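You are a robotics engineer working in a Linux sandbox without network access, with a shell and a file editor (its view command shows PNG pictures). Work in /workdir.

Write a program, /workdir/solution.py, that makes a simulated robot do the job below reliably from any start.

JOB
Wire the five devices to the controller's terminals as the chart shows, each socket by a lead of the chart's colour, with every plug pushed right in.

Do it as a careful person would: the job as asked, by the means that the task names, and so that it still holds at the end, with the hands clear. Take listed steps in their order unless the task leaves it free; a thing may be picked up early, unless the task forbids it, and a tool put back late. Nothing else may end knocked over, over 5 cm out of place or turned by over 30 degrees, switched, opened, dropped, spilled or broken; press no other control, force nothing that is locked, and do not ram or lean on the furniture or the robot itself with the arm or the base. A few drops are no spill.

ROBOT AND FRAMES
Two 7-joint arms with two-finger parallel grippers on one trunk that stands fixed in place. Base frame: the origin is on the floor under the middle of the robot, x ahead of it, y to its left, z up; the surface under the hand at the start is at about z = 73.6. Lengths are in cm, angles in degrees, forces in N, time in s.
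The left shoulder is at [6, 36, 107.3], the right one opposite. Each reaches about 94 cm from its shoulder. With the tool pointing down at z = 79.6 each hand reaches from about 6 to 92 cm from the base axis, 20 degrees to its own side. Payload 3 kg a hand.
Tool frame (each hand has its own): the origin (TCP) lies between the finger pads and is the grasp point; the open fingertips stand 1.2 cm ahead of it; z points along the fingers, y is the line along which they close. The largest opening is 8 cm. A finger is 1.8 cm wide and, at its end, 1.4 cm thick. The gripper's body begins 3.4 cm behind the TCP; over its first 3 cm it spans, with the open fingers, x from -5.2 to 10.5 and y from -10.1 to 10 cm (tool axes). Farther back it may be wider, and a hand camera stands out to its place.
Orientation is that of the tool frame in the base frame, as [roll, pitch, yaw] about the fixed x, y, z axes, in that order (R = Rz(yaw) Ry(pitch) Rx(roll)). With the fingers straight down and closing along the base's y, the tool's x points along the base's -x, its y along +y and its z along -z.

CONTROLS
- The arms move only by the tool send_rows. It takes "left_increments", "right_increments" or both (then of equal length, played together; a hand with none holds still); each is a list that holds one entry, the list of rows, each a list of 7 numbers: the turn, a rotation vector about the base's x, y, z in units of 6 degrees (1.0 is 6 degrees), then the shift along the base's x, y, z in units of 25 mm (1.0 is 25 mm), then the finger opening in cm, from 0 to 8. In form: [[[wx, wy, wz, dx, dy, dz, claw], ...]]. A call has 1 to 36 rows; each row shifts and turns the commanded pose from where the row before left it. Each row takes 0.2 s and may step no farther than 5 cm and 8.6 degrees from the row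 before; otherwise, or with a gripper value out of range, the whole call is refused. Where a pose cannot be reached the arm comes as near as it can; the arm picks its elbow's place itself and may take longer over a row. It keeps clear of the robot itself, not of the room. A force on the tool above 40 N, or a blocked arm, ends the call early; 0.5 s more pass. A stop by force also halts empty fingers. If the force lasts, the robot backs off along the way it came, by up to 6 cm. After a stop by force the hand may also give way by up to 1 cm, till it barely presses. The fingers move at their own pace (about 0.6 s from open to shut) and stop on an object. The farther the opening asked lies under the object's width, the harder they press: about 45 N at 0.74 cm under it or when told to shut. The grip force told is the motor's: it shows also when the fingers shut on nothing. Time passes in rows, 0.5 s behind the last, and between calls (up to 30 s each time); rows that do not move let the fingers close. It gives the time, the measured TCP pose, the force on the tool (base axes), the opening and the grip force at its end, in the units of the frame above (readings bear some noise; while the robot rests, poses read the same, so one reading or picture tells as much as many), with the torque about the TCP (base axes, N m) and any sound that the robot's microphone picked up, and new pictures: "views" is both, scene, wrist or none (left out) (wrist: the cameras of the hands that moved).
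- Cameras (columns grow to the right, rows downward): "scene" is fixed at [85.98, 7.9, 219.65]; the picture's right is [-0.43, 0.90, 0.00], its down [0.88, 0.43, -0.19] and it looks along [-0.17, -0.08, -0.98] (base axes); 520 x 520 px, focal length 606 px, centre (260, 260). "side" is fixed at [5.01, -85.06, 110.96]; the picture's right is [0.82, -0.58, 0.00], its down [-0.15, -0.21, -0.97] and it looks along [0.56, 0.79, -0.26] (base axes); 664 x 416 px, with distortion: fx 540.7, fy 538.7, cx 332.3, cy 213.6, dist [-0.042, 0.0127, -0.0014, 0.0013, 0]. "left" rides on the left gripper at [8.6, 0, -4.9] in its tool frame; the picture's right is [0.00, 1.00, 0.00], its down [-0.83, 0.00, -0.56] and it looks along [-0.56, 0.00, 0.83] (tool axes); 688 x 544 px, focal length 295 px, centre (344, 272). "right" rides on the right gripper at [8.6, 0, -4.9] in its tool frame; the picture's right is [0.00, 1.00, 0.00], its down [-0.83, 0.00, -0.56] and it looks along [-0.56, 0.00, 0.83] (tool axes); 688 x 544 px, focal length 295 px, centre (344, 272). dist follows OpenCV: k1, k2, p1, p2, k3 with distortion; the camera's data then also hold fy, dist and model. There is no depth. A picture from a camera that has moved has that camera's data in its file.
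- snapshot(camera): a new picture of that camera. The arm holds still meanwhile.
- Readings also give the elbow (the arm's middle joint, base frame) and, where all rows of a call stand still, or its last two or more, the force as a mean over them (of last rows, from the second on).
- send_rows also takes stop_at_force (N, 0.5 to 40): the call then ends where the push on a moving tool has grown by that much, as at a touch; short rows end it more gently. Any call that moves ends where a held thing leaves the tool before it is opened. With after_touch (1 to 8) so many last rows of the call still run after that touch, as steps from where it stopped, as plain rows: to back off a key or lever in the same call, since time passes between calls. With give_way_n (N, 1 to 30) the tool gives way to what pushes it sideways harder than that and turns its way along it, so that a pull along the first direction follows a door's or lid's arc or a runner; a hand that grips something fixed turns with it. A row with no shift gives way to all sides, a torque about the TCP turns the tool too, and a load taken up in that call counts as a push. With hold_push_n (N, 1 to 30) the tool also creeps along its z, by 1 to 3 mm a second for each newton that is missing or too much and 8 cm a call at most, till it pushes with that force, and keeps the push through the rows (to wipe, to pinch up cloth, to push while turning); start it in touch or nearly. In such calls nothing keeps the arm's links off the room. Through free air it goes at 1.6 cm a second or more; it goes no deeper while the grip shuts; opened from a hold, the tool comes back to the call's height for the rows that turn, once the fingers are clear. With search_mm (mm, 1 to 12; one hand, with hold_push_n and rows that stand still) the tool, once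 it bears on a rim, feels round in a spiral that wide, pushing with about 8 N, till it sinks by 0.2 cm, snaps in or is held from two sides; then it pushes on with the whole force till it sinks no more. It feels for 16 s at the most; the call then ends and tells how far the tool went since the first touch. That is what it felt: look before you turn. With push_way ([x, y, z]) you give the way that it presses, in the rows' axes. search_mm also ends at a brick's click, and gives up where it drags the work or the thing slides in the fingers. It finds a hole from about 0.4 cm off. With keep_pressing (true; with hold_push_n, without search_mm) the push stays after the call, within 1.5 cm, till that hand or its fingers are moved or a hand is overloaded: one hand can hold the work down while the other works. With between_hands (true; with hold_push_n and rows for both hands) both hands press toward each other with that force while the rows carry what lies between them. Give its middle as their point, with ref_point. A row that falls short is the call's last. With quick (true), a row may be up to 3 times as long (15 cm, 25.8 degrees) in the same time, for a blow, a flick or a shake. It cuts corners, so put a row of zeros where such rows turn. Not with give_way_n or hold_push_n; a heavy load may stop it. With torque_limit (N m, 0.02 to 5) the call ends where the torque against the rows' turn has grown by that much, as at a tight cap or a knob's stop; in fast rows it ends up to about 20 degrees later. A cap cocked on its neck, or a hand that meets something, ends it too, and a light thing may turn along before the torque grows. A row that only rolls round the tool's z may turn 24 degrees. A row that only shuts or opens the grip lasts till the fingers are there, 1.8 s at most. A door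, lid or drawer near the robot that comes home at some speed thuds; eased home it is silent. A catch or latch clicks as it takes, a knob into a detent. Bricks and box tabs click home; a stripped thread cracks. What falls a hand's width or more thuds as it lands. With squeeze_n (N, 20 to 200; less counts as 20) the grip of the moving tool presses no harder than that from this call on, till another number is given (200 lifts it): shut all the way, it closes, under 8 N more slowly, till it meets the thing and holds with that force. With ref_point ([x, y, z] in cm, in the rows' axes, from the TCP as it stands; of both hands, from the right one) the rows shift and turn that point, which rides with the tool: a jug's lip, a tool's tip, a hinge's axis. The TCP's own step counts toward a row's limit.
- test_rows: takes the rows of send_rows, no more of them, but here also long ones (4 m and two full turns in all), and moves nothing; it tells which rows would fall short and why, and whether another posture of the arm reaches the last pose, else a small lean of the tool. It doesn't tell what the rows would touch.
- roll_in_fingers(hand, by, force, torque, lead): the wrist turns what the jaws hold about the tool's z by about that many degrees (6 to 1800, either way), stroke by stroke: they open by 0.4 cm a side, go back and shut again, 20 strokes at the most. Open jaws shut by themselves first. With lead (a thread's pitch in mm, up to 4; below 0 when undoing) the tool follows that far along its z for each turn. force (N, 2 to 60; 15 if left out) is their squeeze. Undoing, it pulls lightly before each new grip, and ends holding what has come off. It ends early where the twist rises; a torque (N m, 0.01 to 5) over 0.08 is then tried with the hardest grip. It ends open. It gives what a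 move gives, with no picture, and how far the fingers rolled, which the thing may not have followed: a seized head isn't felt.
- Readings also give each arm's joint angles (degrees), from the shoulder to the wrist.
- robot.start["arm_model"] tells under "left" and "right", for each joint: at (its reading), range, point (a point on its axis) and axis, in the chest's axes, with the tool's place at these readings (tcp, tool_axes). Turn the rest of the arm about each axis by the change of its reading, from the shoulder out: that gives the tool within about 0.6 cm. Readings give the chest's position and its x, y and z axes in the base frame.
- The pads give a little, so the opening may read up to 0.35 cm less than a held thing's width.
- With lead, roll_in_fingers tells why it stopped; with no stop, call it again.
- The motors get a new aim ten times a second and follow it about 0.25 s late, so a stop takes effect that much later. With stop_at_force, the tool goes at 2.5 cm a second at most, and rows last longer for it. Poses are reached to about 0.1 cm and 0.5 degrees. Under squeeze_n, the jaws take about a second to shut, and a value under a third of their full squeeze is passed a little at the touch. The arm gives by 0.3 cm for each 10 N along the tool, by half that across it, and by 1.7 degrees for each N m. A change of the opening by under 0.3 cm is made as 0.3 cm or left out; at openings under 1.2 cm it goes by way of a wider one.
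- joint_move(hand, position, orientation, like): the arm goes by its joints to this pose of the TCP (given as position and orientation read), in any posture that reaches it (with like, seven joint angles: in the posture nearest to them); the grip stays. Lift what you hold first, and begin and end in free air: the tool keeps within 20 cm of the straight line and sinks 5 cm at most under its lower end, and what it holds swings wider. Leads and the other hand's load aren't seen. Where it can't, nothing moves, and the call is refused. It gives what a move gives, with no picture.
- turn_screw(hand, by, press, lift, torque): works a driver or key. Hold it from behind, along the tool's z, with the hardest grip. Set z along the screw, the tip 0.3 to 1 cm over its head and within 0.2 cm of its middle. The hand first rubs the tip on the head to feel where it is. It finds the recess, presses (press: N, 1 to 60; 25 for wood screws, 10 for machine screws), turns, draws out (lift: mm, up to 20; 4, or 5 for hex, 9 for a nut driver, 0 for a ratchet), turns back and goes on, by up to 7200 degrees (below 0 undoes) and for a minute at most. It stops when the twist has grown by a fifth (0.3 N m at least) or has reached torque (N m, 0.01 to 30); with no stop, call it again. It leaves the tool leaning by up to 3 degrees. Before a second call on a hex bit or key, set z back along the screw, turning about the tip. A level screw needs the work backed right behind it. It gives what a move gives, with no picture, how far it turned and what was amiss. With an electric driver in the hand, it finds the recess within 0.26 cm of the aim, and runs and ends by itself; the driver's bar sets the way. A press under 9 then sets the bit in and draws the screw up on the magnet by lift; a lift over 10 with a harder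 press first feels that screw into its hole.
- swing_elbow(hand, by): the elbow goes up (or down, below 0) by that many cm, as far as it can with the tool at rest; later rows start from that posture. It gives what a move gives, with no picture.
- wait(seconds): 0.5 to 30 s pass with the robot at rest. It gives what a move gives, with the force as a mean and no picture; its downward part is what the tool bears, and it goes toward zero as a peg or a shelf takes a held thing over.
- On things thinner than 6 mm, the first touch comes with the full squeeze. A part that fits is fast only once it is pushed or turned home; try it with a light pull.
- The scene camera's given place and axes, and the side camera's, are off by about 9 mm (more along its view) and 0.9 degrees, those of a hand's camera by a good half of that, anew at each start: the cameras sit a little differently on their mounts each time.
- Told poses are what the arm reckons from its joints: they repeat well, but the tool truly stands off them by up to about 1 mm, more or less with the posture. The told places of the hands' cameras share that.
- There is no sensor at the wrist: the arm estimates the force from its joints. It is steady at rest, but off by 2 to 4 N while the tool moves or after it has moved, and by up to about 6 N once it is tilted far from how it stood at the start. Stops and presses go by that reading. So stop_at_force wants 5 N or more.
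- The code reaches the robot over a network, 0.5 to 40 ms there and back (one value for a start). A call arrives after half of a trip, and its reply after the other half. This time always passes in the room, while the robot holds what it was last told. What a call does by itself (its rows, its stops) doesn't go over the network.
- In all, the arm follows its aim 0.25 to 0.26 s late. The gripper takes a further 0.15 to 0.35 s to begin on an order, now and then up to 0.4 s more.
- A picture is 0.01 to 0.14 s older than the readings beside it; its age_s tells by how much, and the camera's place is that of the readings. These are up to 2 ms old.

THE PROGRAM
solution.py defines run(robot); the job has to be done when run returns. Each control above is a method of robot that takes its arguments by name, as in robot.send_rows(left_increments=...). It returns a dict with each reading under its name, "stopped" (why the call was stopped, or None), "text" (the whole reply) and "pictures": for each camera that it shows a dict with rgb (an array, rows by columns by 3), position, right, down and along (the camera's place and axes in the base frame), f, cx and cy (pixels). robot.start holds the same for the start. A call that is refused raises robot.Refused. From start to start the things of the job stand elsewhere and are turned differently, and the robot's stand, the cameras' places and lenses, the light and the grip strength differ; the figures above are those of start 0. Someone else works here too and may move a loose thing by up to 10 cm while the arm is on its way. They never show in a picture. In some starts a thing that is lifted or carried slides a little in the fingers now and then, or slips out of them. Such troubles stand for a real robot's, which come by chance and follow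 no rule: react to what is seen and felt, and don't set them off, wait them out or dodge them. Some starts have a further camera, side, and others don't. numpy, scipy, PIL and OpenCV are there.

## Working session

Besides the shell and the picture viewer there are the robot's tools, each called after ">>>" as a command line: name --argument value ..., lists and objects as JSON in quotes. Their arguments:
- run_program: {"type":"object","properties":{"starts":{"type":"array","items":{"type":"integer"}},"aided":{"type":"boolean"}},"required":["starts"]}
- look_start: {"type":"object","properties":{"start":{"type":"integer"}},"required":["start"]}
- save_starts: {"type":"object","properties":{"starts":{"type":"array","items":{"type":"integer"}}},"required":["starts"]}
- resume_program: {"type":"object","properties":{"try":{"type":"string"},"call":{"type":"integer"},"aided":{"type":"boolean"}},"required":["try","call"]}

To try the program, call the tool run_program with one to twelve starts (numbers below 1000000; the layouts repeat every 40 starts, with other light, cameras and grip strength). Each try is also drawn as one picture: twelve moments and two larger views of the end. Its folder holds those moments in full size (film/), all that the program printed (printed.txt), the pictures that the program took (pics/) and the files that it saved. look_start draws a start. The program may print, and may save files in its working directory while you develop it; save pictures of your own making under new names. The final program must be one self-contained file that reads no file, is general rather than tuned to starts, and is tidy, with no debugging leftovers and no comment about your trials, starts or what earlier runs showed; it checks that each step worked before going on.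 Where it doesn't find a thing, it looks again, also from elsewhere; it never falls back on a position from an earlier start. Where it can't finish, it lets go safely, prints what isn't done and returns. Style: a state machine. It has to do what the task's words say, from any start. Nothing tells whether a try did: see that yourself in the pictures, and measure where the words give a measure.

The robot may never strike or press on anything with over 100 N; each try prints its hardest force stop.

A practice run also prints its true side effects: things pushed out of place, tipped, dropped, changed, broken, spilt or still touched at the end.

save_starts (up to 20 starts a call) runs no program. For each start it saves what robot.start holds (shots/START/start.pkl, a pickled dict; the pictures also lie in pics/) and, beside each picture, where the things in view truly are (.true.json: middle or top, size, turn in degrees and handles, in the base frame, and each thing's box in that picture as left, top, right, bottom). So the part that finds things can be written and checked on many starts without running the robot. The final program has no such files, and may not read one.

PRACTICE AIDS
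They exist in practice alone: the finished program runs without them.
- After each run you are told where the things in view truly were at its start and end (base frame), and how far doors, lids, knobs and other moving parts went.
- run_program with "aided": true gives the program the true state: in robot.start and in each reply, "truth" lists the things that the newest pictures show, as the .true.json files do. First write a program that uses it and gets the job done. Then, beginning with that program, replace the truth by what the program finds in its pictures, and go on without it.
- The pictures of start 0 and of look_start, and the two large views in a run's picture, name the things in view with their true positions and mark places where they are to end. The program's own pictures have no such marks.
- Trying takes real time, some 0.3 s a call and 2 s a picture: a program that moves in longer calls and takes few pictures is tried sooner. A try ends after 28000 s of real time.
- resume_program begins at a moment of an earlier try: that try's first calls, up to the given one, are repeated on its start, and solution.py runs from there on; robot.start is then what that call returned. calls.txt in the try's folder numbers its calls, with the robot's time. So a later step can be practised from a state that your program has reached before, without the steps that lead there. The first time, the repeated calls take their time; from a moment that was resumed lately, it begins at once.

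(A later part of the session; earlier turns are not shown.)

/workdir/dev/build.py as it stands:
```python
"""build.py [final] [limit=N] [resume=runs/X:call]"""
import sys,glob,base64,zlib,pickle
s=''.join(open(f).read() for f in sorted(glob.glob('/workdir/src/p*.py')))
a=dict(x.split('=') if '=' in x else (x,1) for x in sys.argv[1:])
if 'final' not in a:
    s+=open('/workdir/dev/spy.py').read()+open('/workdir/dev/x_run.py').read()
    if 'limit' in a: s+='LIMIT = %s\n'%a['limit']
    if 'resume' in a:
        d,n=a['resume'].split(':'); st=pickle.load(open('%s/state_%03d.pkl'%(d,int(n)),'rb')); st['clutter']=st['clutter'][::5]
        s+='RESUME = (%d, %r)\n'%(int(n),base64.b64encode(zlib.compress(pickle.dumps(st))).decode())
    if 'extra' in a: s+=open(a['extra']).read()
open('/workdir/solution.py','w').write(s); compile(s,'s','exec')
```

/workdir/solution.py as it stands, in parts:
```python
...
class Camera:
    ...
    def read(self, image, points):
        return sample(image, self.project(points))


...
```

View /workdir/tmp/m.png

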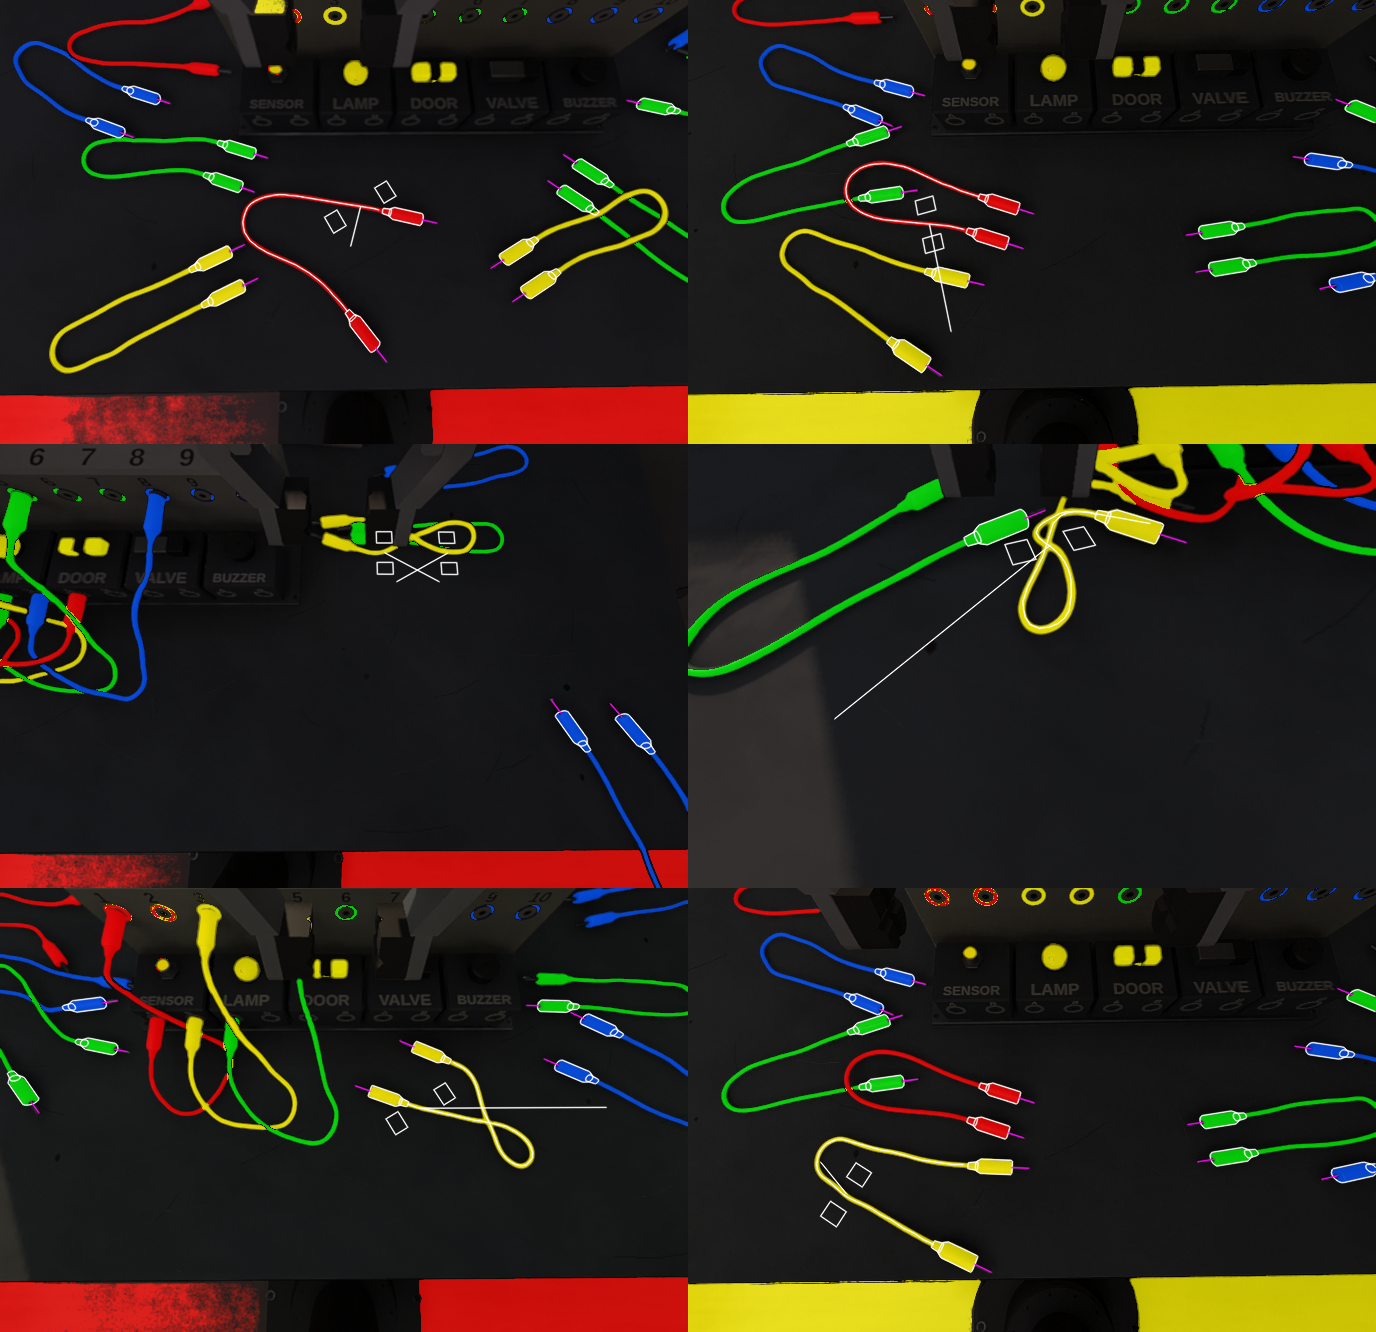

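```bash
cd /workdir && python3 dev/build.py && python3 - <<'E'
import ast,builtins,sys
src=open('/workdir/solution.py').read(); t=ast.parse(src)
names={n.id for n in ast.walk(t) if isinstance(n,ast.Name) and isinstance(n.ctx,ast.Load)}
defs={n.id for n in ast.walk(t) if isinstance(n,ast.Name) and not isinstance(n.ctx,ast.Load)}|{n.name for n in ast.walk(t) if isinstance(n,(ast.FunctionDef,ast.ClassDef,ast.ExceptHandler))}|{n.arg for n in ast.walk(t) if isinstance(n,ast.arg)}|{(a.asname or a.name) for n in ast.walk(t) if isinstance(n,(ast.Import,ast.ImportFrom)) for a in n.names}
print('undefined',names-defs-set(dir(builtins)))
attrs={(n.value.id if isinstance(n.value,ast.Name) else n.value.attr,n.attr) for n in ast.walk(t) if isinstance(n,ast.Attribute) and isinstance(n.value,(ast.Name,ast.Attribute)) and isinstance(n.ctx,ast.Load)}
stored={n.attr for n in ast.walk(t) if isinstance(n,ast.Attribute) and not isinstance(n.ctx,ast.Load)}
print('attrs',{a for a in attrs if a[0] in('self','rig','scene','grip','bench','sight','plug','lead','seat','hold') and a[1] not in defs|stored})
E
```

```text
undefined set()
attrs set()
```

>>> run_program --starts '[8,13,20,23,10,3,1,2,4,5,6,7]'

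```text
start 8: the program ran to its end; ended at 2000 s after 1149 calls; force stops 0; side effects: none; picture: runs/017_start8/film.png
truly, at the start (base frame, cm): red patch lead middle [47.9, 2.9, 73.6]; red plug middle [47.4, -6.4, 73.9], turned 168.0 degrees; red plug middle [49.4, -7.0, 73.9], turned 8.0 degrees; red patch lead middle [69.4, 14.1, 73.6]; red plug middle [62.4, 7.1, 73.9], turned 70.0 degrees; red plug middle [65.2, 5.2, 73.9], turned -17.0 degrees; yellow patch lead middle [38.6, 12.5, 73.6]; yellow plug middle [35.2, 2.9, 73.9], turned 161.0 degrees; yellow plug middle [40.3, 2.7, 73.9], turned 170.0 degrees; yellow patch lead middle [41.6, -36.5, 73.6]; yellow plug middle [44.2, -27.1, 73.9], turned 143.0 degrees; yellow plug middle [47.3, -28.5, 73.9], turned 139.0 degrees; green patch lead middle [61.7, 16.9, 73.6]; green plug middle [52.2, 17.1, 73.9], turned 103.0 degrees; green plug middle [52.1, 13.7, 73.9], turned -19.0 degrees; green patch lead middle [28.2, -38.5, 73.6]
truly, at the end (base frame, cm): red patch lead middle [54.2, -2.5, 76.5]; red plug middle [63.1, -1.2, 83.0], turned -100.0 degrees; red plug middle [57.0, -0.2, 76.5], turned -101.0 degrees; red patch lead middle [51.5, -6.3, 79.4]; red plug middle [62.5, -4.7, 83.0], turned -101.0 degrees; red plug middle [54.8, -14.2, 76.5], turned 77.0 degrees; yellow patch lead middle [53.3, -8.4, 76.6]; yellow plug middle [62.0, -8.1, 83.0], turned -101.0 degrees; yellow plug middle [56.5, -3.7, 76.5], turned 82.0 degrees; yellow patch lead middle [50.4, -11.4, 80.3]; yellow plug middle [54.3, -17.7, 76.5], turned 97.0 degrees; yellow plug middle [61.4, -11.6, 83.0], turned 79.0 degrees; green patch lead middle [48.9, -21.6, 79.9]; green plug middle [59.8, -22.1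, 83.0], turned -104.0 degrees; green plug middle [52.7, -28.2, 76.5], turned -84.0 degrees; green patch lead middle [51.7, -13.6, 76.7]
All ten leads are plugged in as the chart shows.
tries {'D0': 6, 'T0': 6, 'D1': 6, 'T2': 6, 'D2': 6, 'T4': 6, 'D3': 6, 'T7': 6, 'D4': 6, 'T1': 6, 'D5': 6, 'T3': 6, 'D6': 6, 'T5': 6, 'D7': 6, 'T8': 6, 'D8': 6, 'T6': 6, 'D9': 8, 'T9': 7} sounds {'snap'} clock 2000.3 gaps {'D2': 0.06, 'D5': 0.05, 'T0': 0.01, 'T6': 0.07, 'D8': 0.03, 'T3': 0.07, 'T9': 0.02, 'D1': 0.03, 'D7': 0.03, 'T2': 0.05, 'D4': 0.05, 'T5': 0.1, 'T8': 0.03, 'D0': -0.04, 'T1': 0.03, 'D3': 0.04, 'D9': 0.04, 'T4': 0.05, 'D6': 0.05, 'T7': 0.09}

start 13: the program ran to its end; ended at 1311 s after 739 calls; force stops 0; side effects: none; picture: runs/017_start13/film.png
truly, at the start (base frame, cm): red patch lead middle [60.5, 27.2, 74.8]; red plug middle [57.0, 18.0, 75.2], turned 146.0 degrees; red plug middle [60.3, 17.4, 75.2], turned -7.0 degrees; red patch lead middle [73.3, 49.2, 74.8]; red plug middle [77.4, 40.7, 75.2], turned -138.0 degrees; red plug middle [80.9, 42.3, 75.2], turned -179.0 degrees; yellow patch lead middle [64.7, 35.8, 74.9]; yellow plug middle [60.0, 27.1, 75.2], turned -108.0 degrees; yellow plug middle [63.2, 26.1, 75.2], turned -20.0 degrees; yellow patch lead middle [56.6, -22.7, 74.8]; yellow plug middle [53.1, -12.6, 75.2], turned -178.0 degrees; yellow plug middle [62.1, -13.9, 75.2], turned -17.0 degrees; green patch lead middle [63.9, 48.2, 74.8]; green plug middle [57.1, 41.5, 75.2], turned 150.0 degrees; green plug middle [60.4, 38.6, 75.2], turned 152.0 degrees; green patch lead middle [72.9, -18.8, 74.8]
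truly, at the end (base frame, cm): red patch lead middle [66.7, 20.4, 77.8]; red plug middle [75.0, 23.8, 84.3], turned -85.0 degrees; red plug middle [68.8, 23.3, 77.7], turned 102.0 degrees; red patch lead middle [65.1, 15.9, 80.7]; red plug middle [75.3, 20.3, 84.3], turned -85.0 degrees; red plug middle [70.1, 9.1, 77.7], turned -77.0 degrees; yellow patch lead middle [65.1, 11.0, 81.3]; yellow plug middle [76.0, 13.2, 84.3], turned -87.0 degrees; yellow plug middle [70.5, 5.6, 77.7], turned 93.0 degrees; yellow patch lead middle [67.4, 14.4, 77.7]; yellow plug middle [69.1, 19.7, 77.7], turned -84.0 degrees; yellow plug middle [75.6, 16.8, 84.3], turned 104.0 degrees; green patch lead middle [66.3, 0.5, 80.9]; green plug middle [76.9, 2.6, 84.3], turned -90.0 degrees; green plug middle [71.5, -5.0, 77.7], turned 73.0 degrees; green patch lead middle [67.3, 8.9, 77.8]
All ten leads are plugged in as the chart shows.
tries {'D0': 3, 'D1': 2, 'D2': 2, 'T1': 2, 'D5': 3, 'D7': 2} sounds {'snap', 'thud'} clock 1311.4 gaps {'D2': 0.01, 'D5': 0.01, 'T0': -0.03, 'T6': 0.01, 'D8': 0.01, 'T3': 0.01, 'T9': -0.01, 'D1': 0.02, 'D7': -0.03, 'T2': -0.03, 'D4': 0.01, 'T5': 0.01, 'T8': -0.04, 'D0': -0.19, 'T1': -0.02, 'D3': 0.01, 'D9': -0.02, 'T4': -0.03, 'D6': 0.0, 'T7': 0.04}

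start 20: the program ran to its end; ended at 1798 s after 1020 calls; force stops 1, the hardest at 129 N; side effects: none; picture: runs/017_start20/film.png
truly, at the start (base frame, cm): red patch lead middle [35.8, 50.3, 74.0]; red plug middle [34.6, 37.8, 74.2], turned -179.0 degrees; red plug middle [45.0, 46.8, 74.3], turned -2.0 degrees; red patch lead middle [61.8, 61.8, 73.9]; red plug middle [62.2, 52.3, 74.2], turned -160.0 degrees; red plug middle [67.3, 53.2, 74.2], turned -139.0 degrees; yellow patch lead middle [48.1, 41.0, 74.5]; yellow plug middle [50.2, 36.3, 74.2], turned 150.0 degrees; yellow plug middle [53.5, 35.4, 74.2], turned 163.0 degrees; yellow patch lead middle [58.3, 1.2, 73.9]; yellow plug middle [55.1, 8.5, 74.2], turned -141.0 degrees; yellow plug middle [57.6, 10.8, 74.2], turned 46.0 degrees; green patch lead middle [42.9, 53.1, 73.9]; green plug middle [49.1, 44.1, 74.2], turned 54.0 degrees; green plug middle [51.6, 49.9, 74.2], turned -121.0 degrees; green patch lead middle [44.6, -6.1, 73.9]
truly, at the end (base frame, cm): red patch lead middle [54.0, 35.5, 76.8]; red plug middle [60.7, 40.7, 83.6], turned -80.0 degrees; red plug middle [54.5, 39.2, 76.9], turned -138.0 degrees; red patch lead middle [52.2, 31.4, 79.3]; red plug middle [61.6, 37.2, 83.6], turned -79.0 degrees; red plug middle [58.0, 25.0, 76.9], turned -72.0 degrees; yellow patch lead middle [34.6, 66.2, 74.6]; yellow plug middle [39.7, 61.1, 74.2], turned 17.0 degrees; yellow plug middle [43.6, 64.3, 74.2], turned 32.0 degrees; yellow patch lead middle [52.3, 37.1, 79.5]; yellow plug middle [55.1, 35.6, 76.9], turned 113.0 degrees; yellow plug middle [62.5, 33.6, 83.6], turned -48.0 degrees; green patch lead middle [55.5, 15.3, 80.4]; green plug middle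 [66.0, 19.4, 83.6], turned -78.0 degrees; green plug middle [61.5, 10.8, 76.9], turned -76.0 degrees; green patch lead middle [54.1, 24.4, 77.5]
Not plugged right in: device 3B, terminal 4, device 5B, terminal 10
tries {'D0': 6, 'T0': 6, 'D1': 6, 'T2': 6, 'D2': 6, 'T4': 6, 'D3': 6, 'T7': 6, 'D4': 6, 'T1': 6, 'D5': 12, 'T3': 6, 'D6': 6, 'T5': 6, 'D7': 6, 'T8': 6, 'D8': 6, 'T6': 6, 'D9': 12, 'T9': 6} sounds {'snap'} clock 1798.3 gaps {'D1': 0.22, 'D7': 0.01, 'T2': 0.0, 'D4': -0.02, 'D0': -0.04, 'T5': 0.01, 'T1': -0.05, 'D3': -0.01, 'T8': 0.02, 'T4': 0.0, 'D6': -0.02, 'D2': -0.01, 'T7': -0.01, 'T0': -0.07, 'T6': -0.01, 'D8': 0.02}

start 23: the program ran to its end; ended at 2313 s after 1350 calls; force stops 0; side effects: io blue a on the floor; io blue b on the floor; picture: runs/017_start23/film.png
truly, at the start (base frame, cm): red patch lead middle [60.8, 6.9, 73.7]; red plug middle [54.9, -0.8, 73.8], turned -29.0 degrees; red plug middle [57.9, -2.5, 73.8], turned -29.0 degrees; red patch lead middle [86.3, 18.1, 73.5]; red plug middle [82.1, 8.8, 73.8], turned -2.0 degrees; red plug middle [88.2, 8.0, 73.8], turned 168.0 degrees; yellow patch lead middle [52.7, 10.3, 73.5]; yellow plug middle [44.8, 4.0, 73.8], turned 143.0 degrees; yellow plug middle [51.5, -0.5, 73.8], turned 156.0 degrees; yellow patch lead middle [42.4, -45.9, 73.5]; yellow plug middle [37.3, -37.5, 73.8], turned -148.0 degrees; yellow plug middle [39.3, -36.6, 73.8], turned -168.0 degrees; green patch lead middle [64.0, 18.6, 73.5]; green plug middle [61.4, 8.5, 73.8], turned 143.0 degrees; green plug middle [67.8, 9.3, 73.8], turned -173.0 degrees; green patch lead middle [49.1, -31.0, 73.5]
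truly, at the end (base frame, cm): red patch lead middle [62.2, -1.1, 76.6]; red plug middle [71.5, -0.3, 83.3], turned 79.0 degrees; red plug middle [65.2, 0.9, 76.5], turned 108.0 degrees; red patch lead middle [86.3, 18.1, 73.5]; red plug middle [82.1, 8.8, 73.8], turned -2.0 degrees; red plug middle [88.2, 8.0, 73.8], turned 168.0 degrees; yellow patch lead middle [60.9, -7.3, 76.6]; yellow plug middle [70.0, -7.6, 83.3], turned -106.0 degrees; yellow plug middle [64.5, -2.8, 76.5], turned 84.0 degrees; yellow patch lead middle [58.0, -11.4, 80.0]; yellow plug middle [61.6, -17.3, 76.5], turned -86.0 degrees; yellow plug middle [69.3, -11.3, 83.3], turned 76.0 degrees; green patch lead middle [29.8, -64.8, 68.3]; green plug middle [28.8, -64.2, 53.7], turned -107.0 degrees; green plug middle [41.4, -68.8, 73.8], turned -98.0 degrees; green patch lead middle [59.2, -12.7, 76.8]
Not plugged right in: device 3A, terminal 2, device 5A, terminal 7, device 5B, terminal 10
tries {'D0': 6, 'T0': 6, 'D1': 6, 'T2': 6, 'D2': 6, 'T4': 6, 'D3': 6, 'T7': 6, 'D4': 12, 'T1': 6, 'D5': 6, 'T3': 6, 'D6': 6, 'T5': 6, 'D7': 6, 'T8': 6, 'D8': 15, 'T6': 6, 'D9': 16, 'T9': 6} sounds {'thud', 'snap'} clock 2312.6 gaps {'D1': -0.01, 'D7': -0.08, 'T2': 0.03, 'D0': -0.13, 'T5': 0.01, 'D3': 0.01, 'T8': -0.02, 'T4': -0.01, 'D6': -0.01, 'D2': 0.04, 'T7': -0.1, 'D5': -0.02, 'T0': -0.05, 'T3': -0.01}

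start 10: the program ran to its end; ended at 2159 s after 1225 calls; force stops 1, the hardest at 40 N; side effects: none; picture: runs/017_start10/film.png
truly, at the start (base frame, cm): red patch lead middle [57.7, 6.5, 75.2]; red plug middle [52.1, 0.1, 75.5], turned -33.0 degrees; red plug middle [51.8, -2.4, 75.5], turned -42.0 degrees; red patch lead middle [76.1, 15.7, 75.5]; red plug middle [77.8, 4.9, 75.5], turned 18.0 degrees; red plug middle [84.0, 9.6, 75.5], turned -137.0 degrees; yellow patch lead middle [46.3, 10.7, 75.2]; yellow plug middle [44.3, -0.1, 75.5], turned 88.0 degrees; yellow plug middle [50.6, 2.3, 75.5], turned -177.0 degrees; yellow patch lead middle [42.0, -29.2, 75.2]; yellow plug middle [46.9, -21.3, 75.5], turned -6.0 degrees; yellow plug middle [49.0, -25.8, 75.5], turned 173.0 degrees; green patch lead middle [63.5, 25.4, 75.2]; green plug middle [57.7, 15.9, 75.5], turned 12.0 degrees; green plug middle [66.1, 15.8, 75.5], turned -1.0 degrees; green patch lead middle [45.1, -49.1, 75.2]
truly, at the end (base frame, cm): red patch lead middle [59.4, -1.6, 78.7]; red plug middle [69.0, -0.4, 85.1], turned -136.0 degrees; red plug middle [62.8, 1.2, 78.2], turned 101.0 degrees; red patch lead middle [57.0, -4.9, 81.1]; red plug middle [68.1, -4.0, 85.1], turned -105.0 degrees; red plug middle [59.2, -13.3, 78.2], turned -131.0 degrees; yellow patch lead middle [54.8, -10.2, 82.2]; yellow plug middle [66.3, -11.3, 85.1], turned -105.0 degrees; yellow plug middle [58.3, -16.9, 78.2], turned 77.0 degrees; yellow patch lead middle [60.2, 0.5, 81.7]; yellow plug middle [61.9, -2.5, 78.2], turned 76.0 degrees; yellow plug middle [67.2, -7.6, 85.1], turned 72.0 degrees; green patch lead middle [56.7, -12.3, 78.2]; green plug middle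 [65.4, -14.9, 85.1], turned -75.0 degrees; green plug middle [61.0, -6.1, 78.2], turned 79.0 degrees; green patch lead middle [52.6, -17.0, 82.6]
Not plugged right in: device 5B, terminal 10
tries {'D0': 6, 'T0': 6, 'D1': 6, 'T2': 6, 'D2': 6, 'T4': 6, 'D3': 6, 'T7': 6, 'D4': 6, 'T1': 6, 'D5': 6, 'T3': 6, 'D6': 6, 'T5': 6, 'D7': 6, 'T8': 6, 'D8': 6, 'T6': 6, 'D9': 12, 'T9': 6} sounds {'snap'} clock 2158.9 gaps {'D1': 0.01, 'D7': 0.03, 'T2': 0.07, 'D4': 0.03, 'D0': 0.02, 'T5': 0.07, 'T1': 0.01, 'D3': 0.03, 'T8': 0.09, 'T4': 0.0, 'D6': 0.02, 'D2': 0.04, 'T7': 0.0, 'D5': 0.03, 'T0': 0.03, 'T6': 0.04, 'D8': 0.01, 'T3': 0.05}

start 3: the program ran to its end; ended at 1165 s after 673 calls; force stops 0; side effects: none; picture: runs/017_start3/film.png
truly, at the start (base frame, cm): red patch lead middle [45.6, 23.8, 74.4]; red plug middle [46.5, 14.7, 74.5], turned 8.0 degrees; red plug middle [51.5, 14.9, 74.5], turned 36.0 degrees; red patch lead middle [76.4, 42.5, 74.2]; red plug middle [72.0, 33.1, 74.5], turned -6.0 degrees; red plug middle [79.7, 32.4, 74.5], turned 175.0 degrees; yellow patch lead middle [51.1, 32.2, 74.2]; yellow plug middle [54.1, 21.9, 74.5], turned 44.0 degrees; yellow plug middle [57.3, 25.2, 74.5], turned 18.0 degrees; yellow patch lead middle [48.4, -28.0, 74.2]; yellow plug middle [43.1, -20.6, 74.5], turned 3.0 degrees; yellow plug middle [45.6, -18.0, 74.5], turned 40.0 degrees; green patch lead middle [44.0, 37.4, 74.2]; green plug middle [39.6, 28.8, 74.5], turned -172.0 degrees; green plug middle [47.5, 26.8, 74.5], turned -178.0 degrees; green patch lead middle [52.4, -20.7, 74.2]
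truly, at the end (base frame, cm): red patch lead middle [56.5, 21.8, 77.6]; red plug middle [64.5, 25.6, 84.3], turned -177.0 degrees; red plug middle [58.0, 25.0, 77.3], turned 100.0 degrees; red patch lead middle [54.2, 16.9, 80.4]; red plug middle [64.9, 21.8, 84.3], turned -84.0 degrees; red plug middle [59.4, 9.9, 77.3], turned 132.0 degrees; yellow patch lead middle [56.3, 15.6, 77.3]; yellow plug middle [65.2, 18.0, 84.3], turned -85.0 degrees; yellow plug middle [58.1, 21.1, 77.3], turned 79.0 degrees; yellow patch lead middle [54.2, 10.7, 82.1]; yellow plug middle [59.4, 6.1, 77.3], turned -113.0 degrees; yellow plug middle [65.6, 14.3, 84.3], turned 95.0 degrees; green patch lead middle [55.8, 0.8, 80.4]; green plug middle [66.7, 2.9, 84.3], turned -95.0 degrees; green plug middle [60.9, -5.2, 77.3], turned -80.0 degrees; green patch lead middle [58.1, 9.8, 77.6]
All ten leads are plugged in as the chart shows.
tries {'D1': 2} sounds {'snap'} clock 1165.4 gaps {'D2': 0.04, 'D5': 0.33, 'T0': 0.0, 'T6': 0.06, 'D8': 0.03, 'T3': 0.03, 'T9': 0.01, 'D1': 0.22, 'D7': 0.03, 'T2': 0.02, 'D4': 0.05, 'T5': 0.06, 'T8': 0.04, 'D0': 0.01, 'T1': 0.0, 'D3': 0.04, 'D9': 0.03, 'T4': 0.01, 'D6': 0.04, 'T7': 0.03}

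start 1: the program ran to its end; ended at 1234 s after 678 calls; force stops 0; side effects: none; picture: runs/017_start1/film.png
truly, at the start (base frame, cm): red patch lead middle [37.5, 19.6, 73.4]; red plug middle [37.9, 9.7, 73.8], turned 136.0 degrees; red plug middle [41.2, 10.4, 73.8], turned 65.0 degrees; red patch lead middle [63.0, 32.2, 73.4]; red plug middle [55.5, 25.4, 73.8], turned 114.0 degrees; red plug middle [58.1, 24.3, 73.8], turned 121.0 degrees; yellow patch lead middle [39.7, 32.4, 73.4]; yellow plug middle [39.9, 22.5, 73.8], turned 161.0 degrees; yellow plug middle [43.3, 23.1, 73.8], turned 173.0 degrees; yellow patch lead middle [48.1, -22.9, 73.4]; yellow plug middle [40.9, -16.2, 73.8], turned -154.0 degrees; yellow plug middle [43.5, -14.1, 73.8], turned 56.0 degrees; green patch lead middle [45.6, 34.7, 73.4]; green plug middle [46.2, 24.8, 73.8], turned 136.0 degrees; green plug middle [49.5, 25.5, 73.8], turned 64.0 degrees; green patch lead middle [53.1, -17.6, 73.5]
truly, at the end (base frame, cm): red patch lead middle [49.7, 14.7, 76.5]; red plug middle [57.9, 18.8, 83.3], turned -73.0 degrees; red plug middle [51.6, 17.7, 76.5], turned 116.0 degrees; red patch lead middle [48.4, 9.6, 79.8]; red plug middle [58.6, 15.2, 83.3], turned -81.0 degrees; red plug middle [54.1, 3.2, 76.5], turned 20.0 degrees; yellow patch lead middle [49.0, 4.5, 80.3]; yellow plug middle [59.8, 7.9, 83.2], turned -85.0 degrees; yellow plug middle [54.7, -0.5, 76.5], turned 93.0 degrees; yellow patch lead middle [50.7, 8.6, 76.5]; yellow plug middle [52.2, 14.1, 76.5], turned -104.0 degrees; yellow plug middle [59.2, 11.5, 83.2], turned 97.0 degrees; green patch lead middle [51.0, -6.3, 80.0]; green plug middle [61.7, -3.0, 83.2], turned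 -90.0 degrees; green plug middle [56.6, -11.4, 76.5], turned 99.0 degrees; green patch lead middle [50.6, 2.9, 76.8]
All ten leads are plugged in as the chart shows.
tries {'D2': 2, 'D4': 2, 'D9': 2} sounds {'snap'} clock 1234.1 gaps {'D2': 0.1, 'D5': 0.07, 'T0': -0.01, 'T6': 0.09, 'D8': 0.12, 'T3': 0.11, 'T9': 0.01, 'D1': 0.04, 'D7': 0.04, 'T2': 0.09, 'D4': 0.11, 'T5': 0.09, 'T8': 0.12, 'D0': -0.04, 'T1': 0.03, 'D3': 0.05, 'D9': 0.08, 'T4': 0.07, 'D6': 0.15, 'T7': 0.05}

start 2: the program ran to its end; ended at 1865 s after 1033 calls; force stops 1, the hardest at 66 N; side effects: none; picture: runs/017_start2/film.png
truly, at the start (base frame, cm): red patch lead middle [54.0, 26.4, 74.4]; red plug middle [48.6, 18.1, 74.7], turned 126.0 degrees; red plug middle [51.7, 16.8, 74.7], turned 8.0 degrees; red patch lead middle [71.6, 43.6, 74.7]; red plug middle [76.4, 34.7, 74.8], turned -48.0 degrees; red plug middle [79.3, 37.6, 74.7], turned 36.0 degrees; yellow patch lead middle [63.2, 34.7, 74.4]; yellow plug middle [59.1, 25.7, 74.7], turned 161.0 degrees; yellow plug middle [62.3, 24.8, 74.7], turned 151.0 degrees; yellow patch lead middle [51.5, -16.8, 74.4]; yellow plug middle [51.6, -6.4, 74.7], turned 148.0 degrees; yellow plug middle [55.2, -8.1, 74.7], turned 173.0 degrees; green patch lead middle [61.1, 43.3, 74.5]; green plug middle [57.0, 34.2, 74.7], turned -37.0 degrees; green plug middle [62.7, 33.6, 74.8], turned -90.0 degrees; green patch lead middle [62.6, -17.0, 74.4]
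truly, at the end (base frame, cm): red patch lead middle [63.6, 20.5, 77.4]; red plug middle [71.7, 24.0, 84.2], turned -88.0 degrees; red plug middle [65.4, 23.5, 77.4], turned 164.0 degrees; red patch lead middle [61.7, 15.1, 80.1]; red plug middle [72.1, 20.4, 84.1], turned -96.0 degrees; red plug middle [66.4, 8.8, 77.4], turned -50.0 degrees; yellow patch lead middle [62.2, 10.6, 80.0]; yellow plug middle [72.7, 13.1, 84.2], turned -85.0 degrees; yellow plug middle [67.1, 5.2, 77.4], turned -85.0 degrees; yellow patch lead middle [64.3, 14.4, 77.4]; yellow plug middle [65.7, 19.8, 77.4], turned -81.0 degrees; yellow plug middle [72.4, 16.7, 84.2], turned 101.0 degrees; green patch lead middle [62.7, -0.5, 80.9]; green plug middle [73.7, 2.1, 84.2], turned -85.0 degrees; green plug middle [68.0, -5.8, 77.4], turned -85.0 degrees; green patch lead middle [65.4, 11.1, 78.2]
All ten leads are plugged in as the chart shows.
tries {'D0': 6, 'T0': 6, 'D1': 6, 'T2': 6, 'D2': 6, 'T4': 6, 'D3': 6, 'T7': 6, 'D4': 6, 'T1': 6, 'D5': 6, 'T3': 6, 'D6': 6, 'T5': 6, 'D7': 6, 'T8': 6, 'D8': 8, 'T6': 7, 'D9': 6, 'T9': 6} sounds {'snap'} clock 1864.9 gaps {'D2': 0.02, 'D5': 0.01, 'T0': -0.02, 'T6': 0.03, 'D8': 0.02, 'T3': 0.04, 'T9': 0.01, 'D1': 0.01, 'D7': -0.01, 'T2': 0.0, 'D4': 0.28, 'T5': 0.03, 'T8': -0.07, 'D0': -0.16, 'T1': 0.02, 'D3': 0.01, 'D9': 0.05, 'T4': 0.06, 'D6': 0.0, 'T7': 0.05}

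start 4: the program ran to its end; ended at 1380 s after 757 calls; force stops 0; side effects: none; picture: runs/017_start4/film.png
truly, at the start (base frame, cm): red patch lead middle [56.6, 9.3, 75.4]; red plug middle [49.4, 3.0, 75.4], turned 135.0 degrees; red plug middle [51.9, 0.7, 75.4], turned 135.0 degrees; red patch lead middle [71.5, 24.0, 75.0]; red plug middle [67.4, 14.6, 75.4], turned -3.0 degrees; red plug middle [76.4, 14.6, 75.4], turned -147.0 degrees; yellow patch lead middle [42.4, 21.1, 75.0]; yellow plug middle [44.5, 11.5, 75.4], turned 171.0 degrees; yellow plug middle [47.6, 12.8, 75.4], turned -171.0 degrees; yellow patch lead middle [48.0, -24.8, 75.4]; yellow plug middle [43.0, -16.6, 75.4], turned -155.0 degrees; yellow plug middle [46.1, -15.1, 75.4], turned -154.0 degrees; green patch lead middle [58.0, 20.6, 75.0]; green plug middle [54.7, 11.9, 75.4], turned 156.0 degrees; green plug middle [57.9, 10.5, 75.4], turned 115.0 degrees; green patch lead middle [46.3, -30.3, 75.0]
truly, at the end (base frame, cm): red patch lead middle [56.0, 4.7, 78.3]; red plug middle [64.8, 7.8, 84.5], turned -97.0 degrees; red plug middle [58.6, 8.1, 77.9], turned -96.0 degrees; red patch lead middle [53.8, 1.5, 80.7]; red plug middle [64.6, 4.2, 84.5], turned -95.0 degrees; red plug middle [57.9, -6.0, 77.9], turned 84.0 degrees; yellow patch lead middle [53.1, -3.5, 81.5]; yellow plug middle [64.2, -2.8, 84.4], turned -104.0 degrees; yellow plug middle [57.7, -9.6, 77.9], turned 87.0 degrees; yellow patch lead middle [55.9, -0.4, 78.0]; yellow plug middle [58.4, 4.6, 77.9], turned -80.0 degrees; yellow plug middle [64.4, 0.7, 84.5], turned 86.0 degrees; green patch lead middle [52.4, -15.1, 81.7]; green plug middle [63.6, -13.5, 84.4], turned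 120.0 degrees; green plug middle [57.1, -20.2, 77.9], turned 121.0 degrees; green patch lead middle [54.5, -5.7, 78.2]
All ten leads are plugged in as the chart shows.
tries {'D0': 2, 'D1': 2, 'D8': 2, 'D9': 2, 'T9': 2} sounds {'snap', 'pop'} clock 1380.0 gaps {'D2': 0.04, 'D5': 0.0, 'T0': -0.06, 'T6': 0.06, 'D8': 0.03, 'T3': 0.04, 'T9': -0.02, 'D1': -0.01, 'D7': -0.01, 'T2': 0.02, 'D4': 0.01, 'T5': 0.05, 'T8': -0.02, 'D0': -0.01, 'T1': -0.01, 'D3': 0.02, 'D9': 0.04, 'T4': 0.03, 'D6': 0.01, 'T7': 0.02}

start 5: the program ran to its end; ended at 1138 s after 650 calls; force stops 0; side effects: none; picture: runs/017_start5/film.png
truly, at the start (base frame, cm): red patch lead middle [44.7, 18.4, 75.3]; red plug middle [42.9, 9.5, 75.6], turned -12.0 degrees; red plug middle [46.1, 8.4, 75.6], turned 155.0 degrees; red patch lead middle [67.9, 33.2, 75.3]; red plug middle [61.8, 25.3, 75.6], turned 49.0 degrees; red plug middle [64.8, 23.7, 75.6], turned 111.0 degrees; yellow patch lead middle [37.9, 20.0, 75.3]; yellow plug middle [33.3, 11.2, 75.6], turned 140.0 degrees; yellow plug middle [36.5, 10.1, 75.6], turned 144.0 degrees; yellow patch lead middle [47.3, -25.8, 75.3]; yellow plug middle [46.9, -15.9, 75.6], turned 153.0 degrees; yellow plug middle [50.3, -16.3, 75.6], turned 134.0 degrees; green patch lead middle [44.5, 36.6, 75.3]; green plug middle [44.6, 27.7, 75.6], turned -144.0 degrees; green plug middle [48.5, 26.7, 75.6], turned 151.0 degrees; green patch lead middle [37.1, -27.5, 75.3]
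truly, at the end (base frame, cm): red patch lead middle [51.0, 9.4, 80.4]; red plug middle [58.1, 15.1, 85.3], turned -87.0 degrees; red plug middle [51.6, 14.4, 78.4], turned 144.0 degrees; red patch lead middle [47.9, 6.4, 81.5]; red plug middle [58.5, 11.3, 85.3], turned -86.0 degrees; red plug middle [53.1, -0.7, 78.4], turned 118.0 degrees; yellow patch lead middle [51.0, 5.0, 80.6]; yellow plug middle [58.9, 7.5, 85.4], turned -86.0 degrees; yellow plug middle [52.0, 10.6, 78.4], turned 98.0 degrees; yellow patch lead middle [48.2, 0.9, 82.4]; yellow plug middle [53.5, -4.4, 78.4], turned -85.0 degrees; yellow plug middle [59.3, 3.7, 85.3], turned 92.0 degrees; green patch lead middle [49.5, -9.8, 81.5]; green plug middle [60.4, -7.6, 85.4], turned -83.0 degrees; green plug middle [54.6, -15.7, 78.4], turned -41.0 degrees; green patch lead middle [50.3, -0.6, 78.5]
All ten leads are plugged in as the chart shows.
tries {'D0': 3, 'D5': 2} sounds {'snap'} clock 1137.5 gaps {'D2': 0.02, 'D5': 0.03, 'T0': -0.07, 'T6': 0.02, 'D8': 0.03, 'T3': 0.03, 'T9': 0.02, 'D1': -0.01, 'D7': 0.04, 'T2': 0.04, 'D4': 0.01, 'T5': 0.08, 'T8': 0.02, 'D0': -0.01, 'T1': -0.01, 'D3': 0.04, 'D9': 0.04, 'T4': -0.01, 'D6': 0.04, 'T7': 0.04}

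start 6: the program ran to its end; ended at 1253 s after 699 calls; force stops 0; side effects: none; picture: runs/017_start6/film.png
truly, at the start (base frame, cm): red patch lead middle [34.7, 7.2, 73.3]; red plug middle [35.1, -2.9, 73.6], turned 42.0 degrees; red plug middle [36.9, -1.6, 73.6], turned 172.0 degrees; red patch lead middle [60.9, 31.1, 73.3]; red plug middle [56.8, 22.2, 73.6], turned 139.0 degrees; red plug middle [60.1, 21.3, 73.6], turned 0.0 degrees; yellow patch lead middle [33.7, 5.7, 73.6]; yellow plug middle [41.4, -2.3, 73.7], turned -91.0 degrees; yellow plug middle [43.7, 7.5, 73.7], turned -74.0 degrees; yellow patch lead middle [38.3, -45.9, 73.3]; yellow plug middle [38.9, -36.1, 73.6], turned -1.0 degrees; yellow plug middle [42.2, -36.9, 73.6], turned -10.0 degrees; green patch lead middle [45.2, 19.2, 73.3]; green plug middle [44.7, 10.0, 73.6], turned 16.0 degrees; green plug middle [47.8, 9.3, 73.6], turned 19.0 degrees; green patch lead middle [44.3, -34.7, 73.3]
truly, at the end (base frame, cm): red patch lead middle [48.0, 4.8, 76.2]; red plug middle [56.0, 8.9, 82.7], turned -75.0 degrees; red plug middle [49.9, 7.9, 76.2], turned 105.0 degrees; red patch lead middle [46.6, 0.3, 79.1]; red plug middle [56.6, 5.4, 82.7], turned -80.0 degrees; red plug middle [52.3, -6.1, 76.2], turned 5.0 degrees; yellow patch lead middle [47.1, -5.0, 80.1]; yellow plug middle [57.8, -1.6, 82.7], turned -87.0 degrees; yellow plug middle [52.9, -9.6, 76.2], turned 94.0 degrees; yellow patch lead middle [49.0, -1.1, 76.2]; yellow plug middle [50.5, 4.4, 76.2], turned -79.0 degrees; yellow plug middle [57.2, 1.9, 82.7], turned 94.0 degrees; green patch lead middle [49.1, -15.0, 79.5]; green plug middle [59.6, -12.0, 82.7], turned -85.0 degrees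; green plug middle [54.7, -20.0, 76.2], turned -17.0 degrees; green patch lead middle [49.9, -6.6, 76.3]
All ten leads are plugged in as the chart shows.
tries {'D0': 4, 'D7': 3, 'D8': 2} sounds {'snap'} clock 1252.5 gaps {'D2': 0.07, 'D5': 0.03, 'T0': -0.05, 'T6': 0.05, 'D8': 0.03, 'T3': 0.08, 'T9': -0.03, 'D1': 0.04, 'D7': 0.07, 'T2': 0.06, 'D4': 0.06, 'T5': 0.08, 'T8': -0.05, 'D0': -0.03, 'T1': -0.01, 'D3': 0.06, 'D9': 0.03, 'T4': 0.01, 'D6': 0.06, 'T7': 0.04}

start 7: the program ran to its end; ended at 1338 s after 751 calls; force stops 0; side effects: none; picture: runs/017_start7/film.png
truly, at the start (base frame, cm): red patch lead middle [44.5, 19.7, 75.1]; red plug middle [48.6, 10.5, 75.4], turned -63.0 degrees; red plug middle [51.9, 13.3, 75.4], turned -49.0 degrees; red patch lead middle [75.3, 36.0, 75.0]; red plug middle [68.7, 28.6, 75.3], turned -58.0 degrees; red plug middle [76.5, 26.0, 75.3], turned -165.0 degrees; yellow patch lead middle [46.7, 19.4, 75.2]; yellow plug middle [39.4, 12.5, 75.4], turned -64.0 degrees; yellow plug middle [42.3, 10.5, 75.3], turned -13.0 degrees; yellow patch lead middle [48.2, -16.2, 75.1]; yellow plug middle [55.4, -11.4, 75.3], turned 153.0 degrees; yellow plug middle [51.2, -6.4, 75.3], turned 159.0 degrees; green patch lead middle [62.1, 32.0, 75.3]; green plug middle [53.2, 29.1, 75.3], turned 129.0 degrees; green plug middle [57.7, 21.8, 75.3], turned 166.0 degrees; green patch lead middle [40.8, -27.5, 75.0]
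truly, at the end (base frame, cm): red patch lead middle [55.8, 12.5, 78.0]; red plug middle [64.6, 14.6, 84.7], turned -96.0 degrees; red plug middle [58.3, 15.0, 78.0], turned 93.0 degrees; red patch lead middle [53.6, 8.0, 81.0]; red plug middle [64.4, 11.0, 84.7], turned -117.0 degrees; red plug middle [57.5, 0.4, 78.0], turned -108.0 degrees; yellow patch lead middle [55.4, 6.3, 78.0]; yellow plug middle [64.2, 7.4, 84.7], turned -73.0 degrees; yellow plug middle [58.1, 11.3, 78.0], turned 87.0 degrees; yellow patch lead middle [53.4, 3.0, 81.0]; yellow plug middle [57.3, -3.3, 78.0], turned 87.0 degrees; yellow plug middle [64.0, 3.7, 84.7], turned 56.0 degrees; green patch lead middle [55.1, 0.9, 78.1]; green plug middle [63.8, 0.1, 84.7], turned 63.0 degrees; green plug middle [57.9, 7.7, 78.0], turned -94.0 degrees; green patch lead middle [52.9, -2.2, 81.9]
All ten leads are plugged in as the chart shows.
tries {'D5': 4, 'D6': 2, 'D9': 3} sounds {'snap'} clock 1338.4 gaps {'D2': 0.01, 'D5': 0.03, 'T0': -0.02, 'T6': 0.04, 'D8': 0.06, 'T3': 0.06, 'T9': -0.04, 'D1': 0.03, 'D7': 0.04, 'T2': 0.01, 'D4': 0.02, 'T5': 0.07, 'T8': 0.03, 'D0': 0.02, 'T1': 0.1, 'D3': 0.07, 'D9': 0.22, 'T4': 0.0, 'D6': 0.05, 'T7': 0.07}
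```

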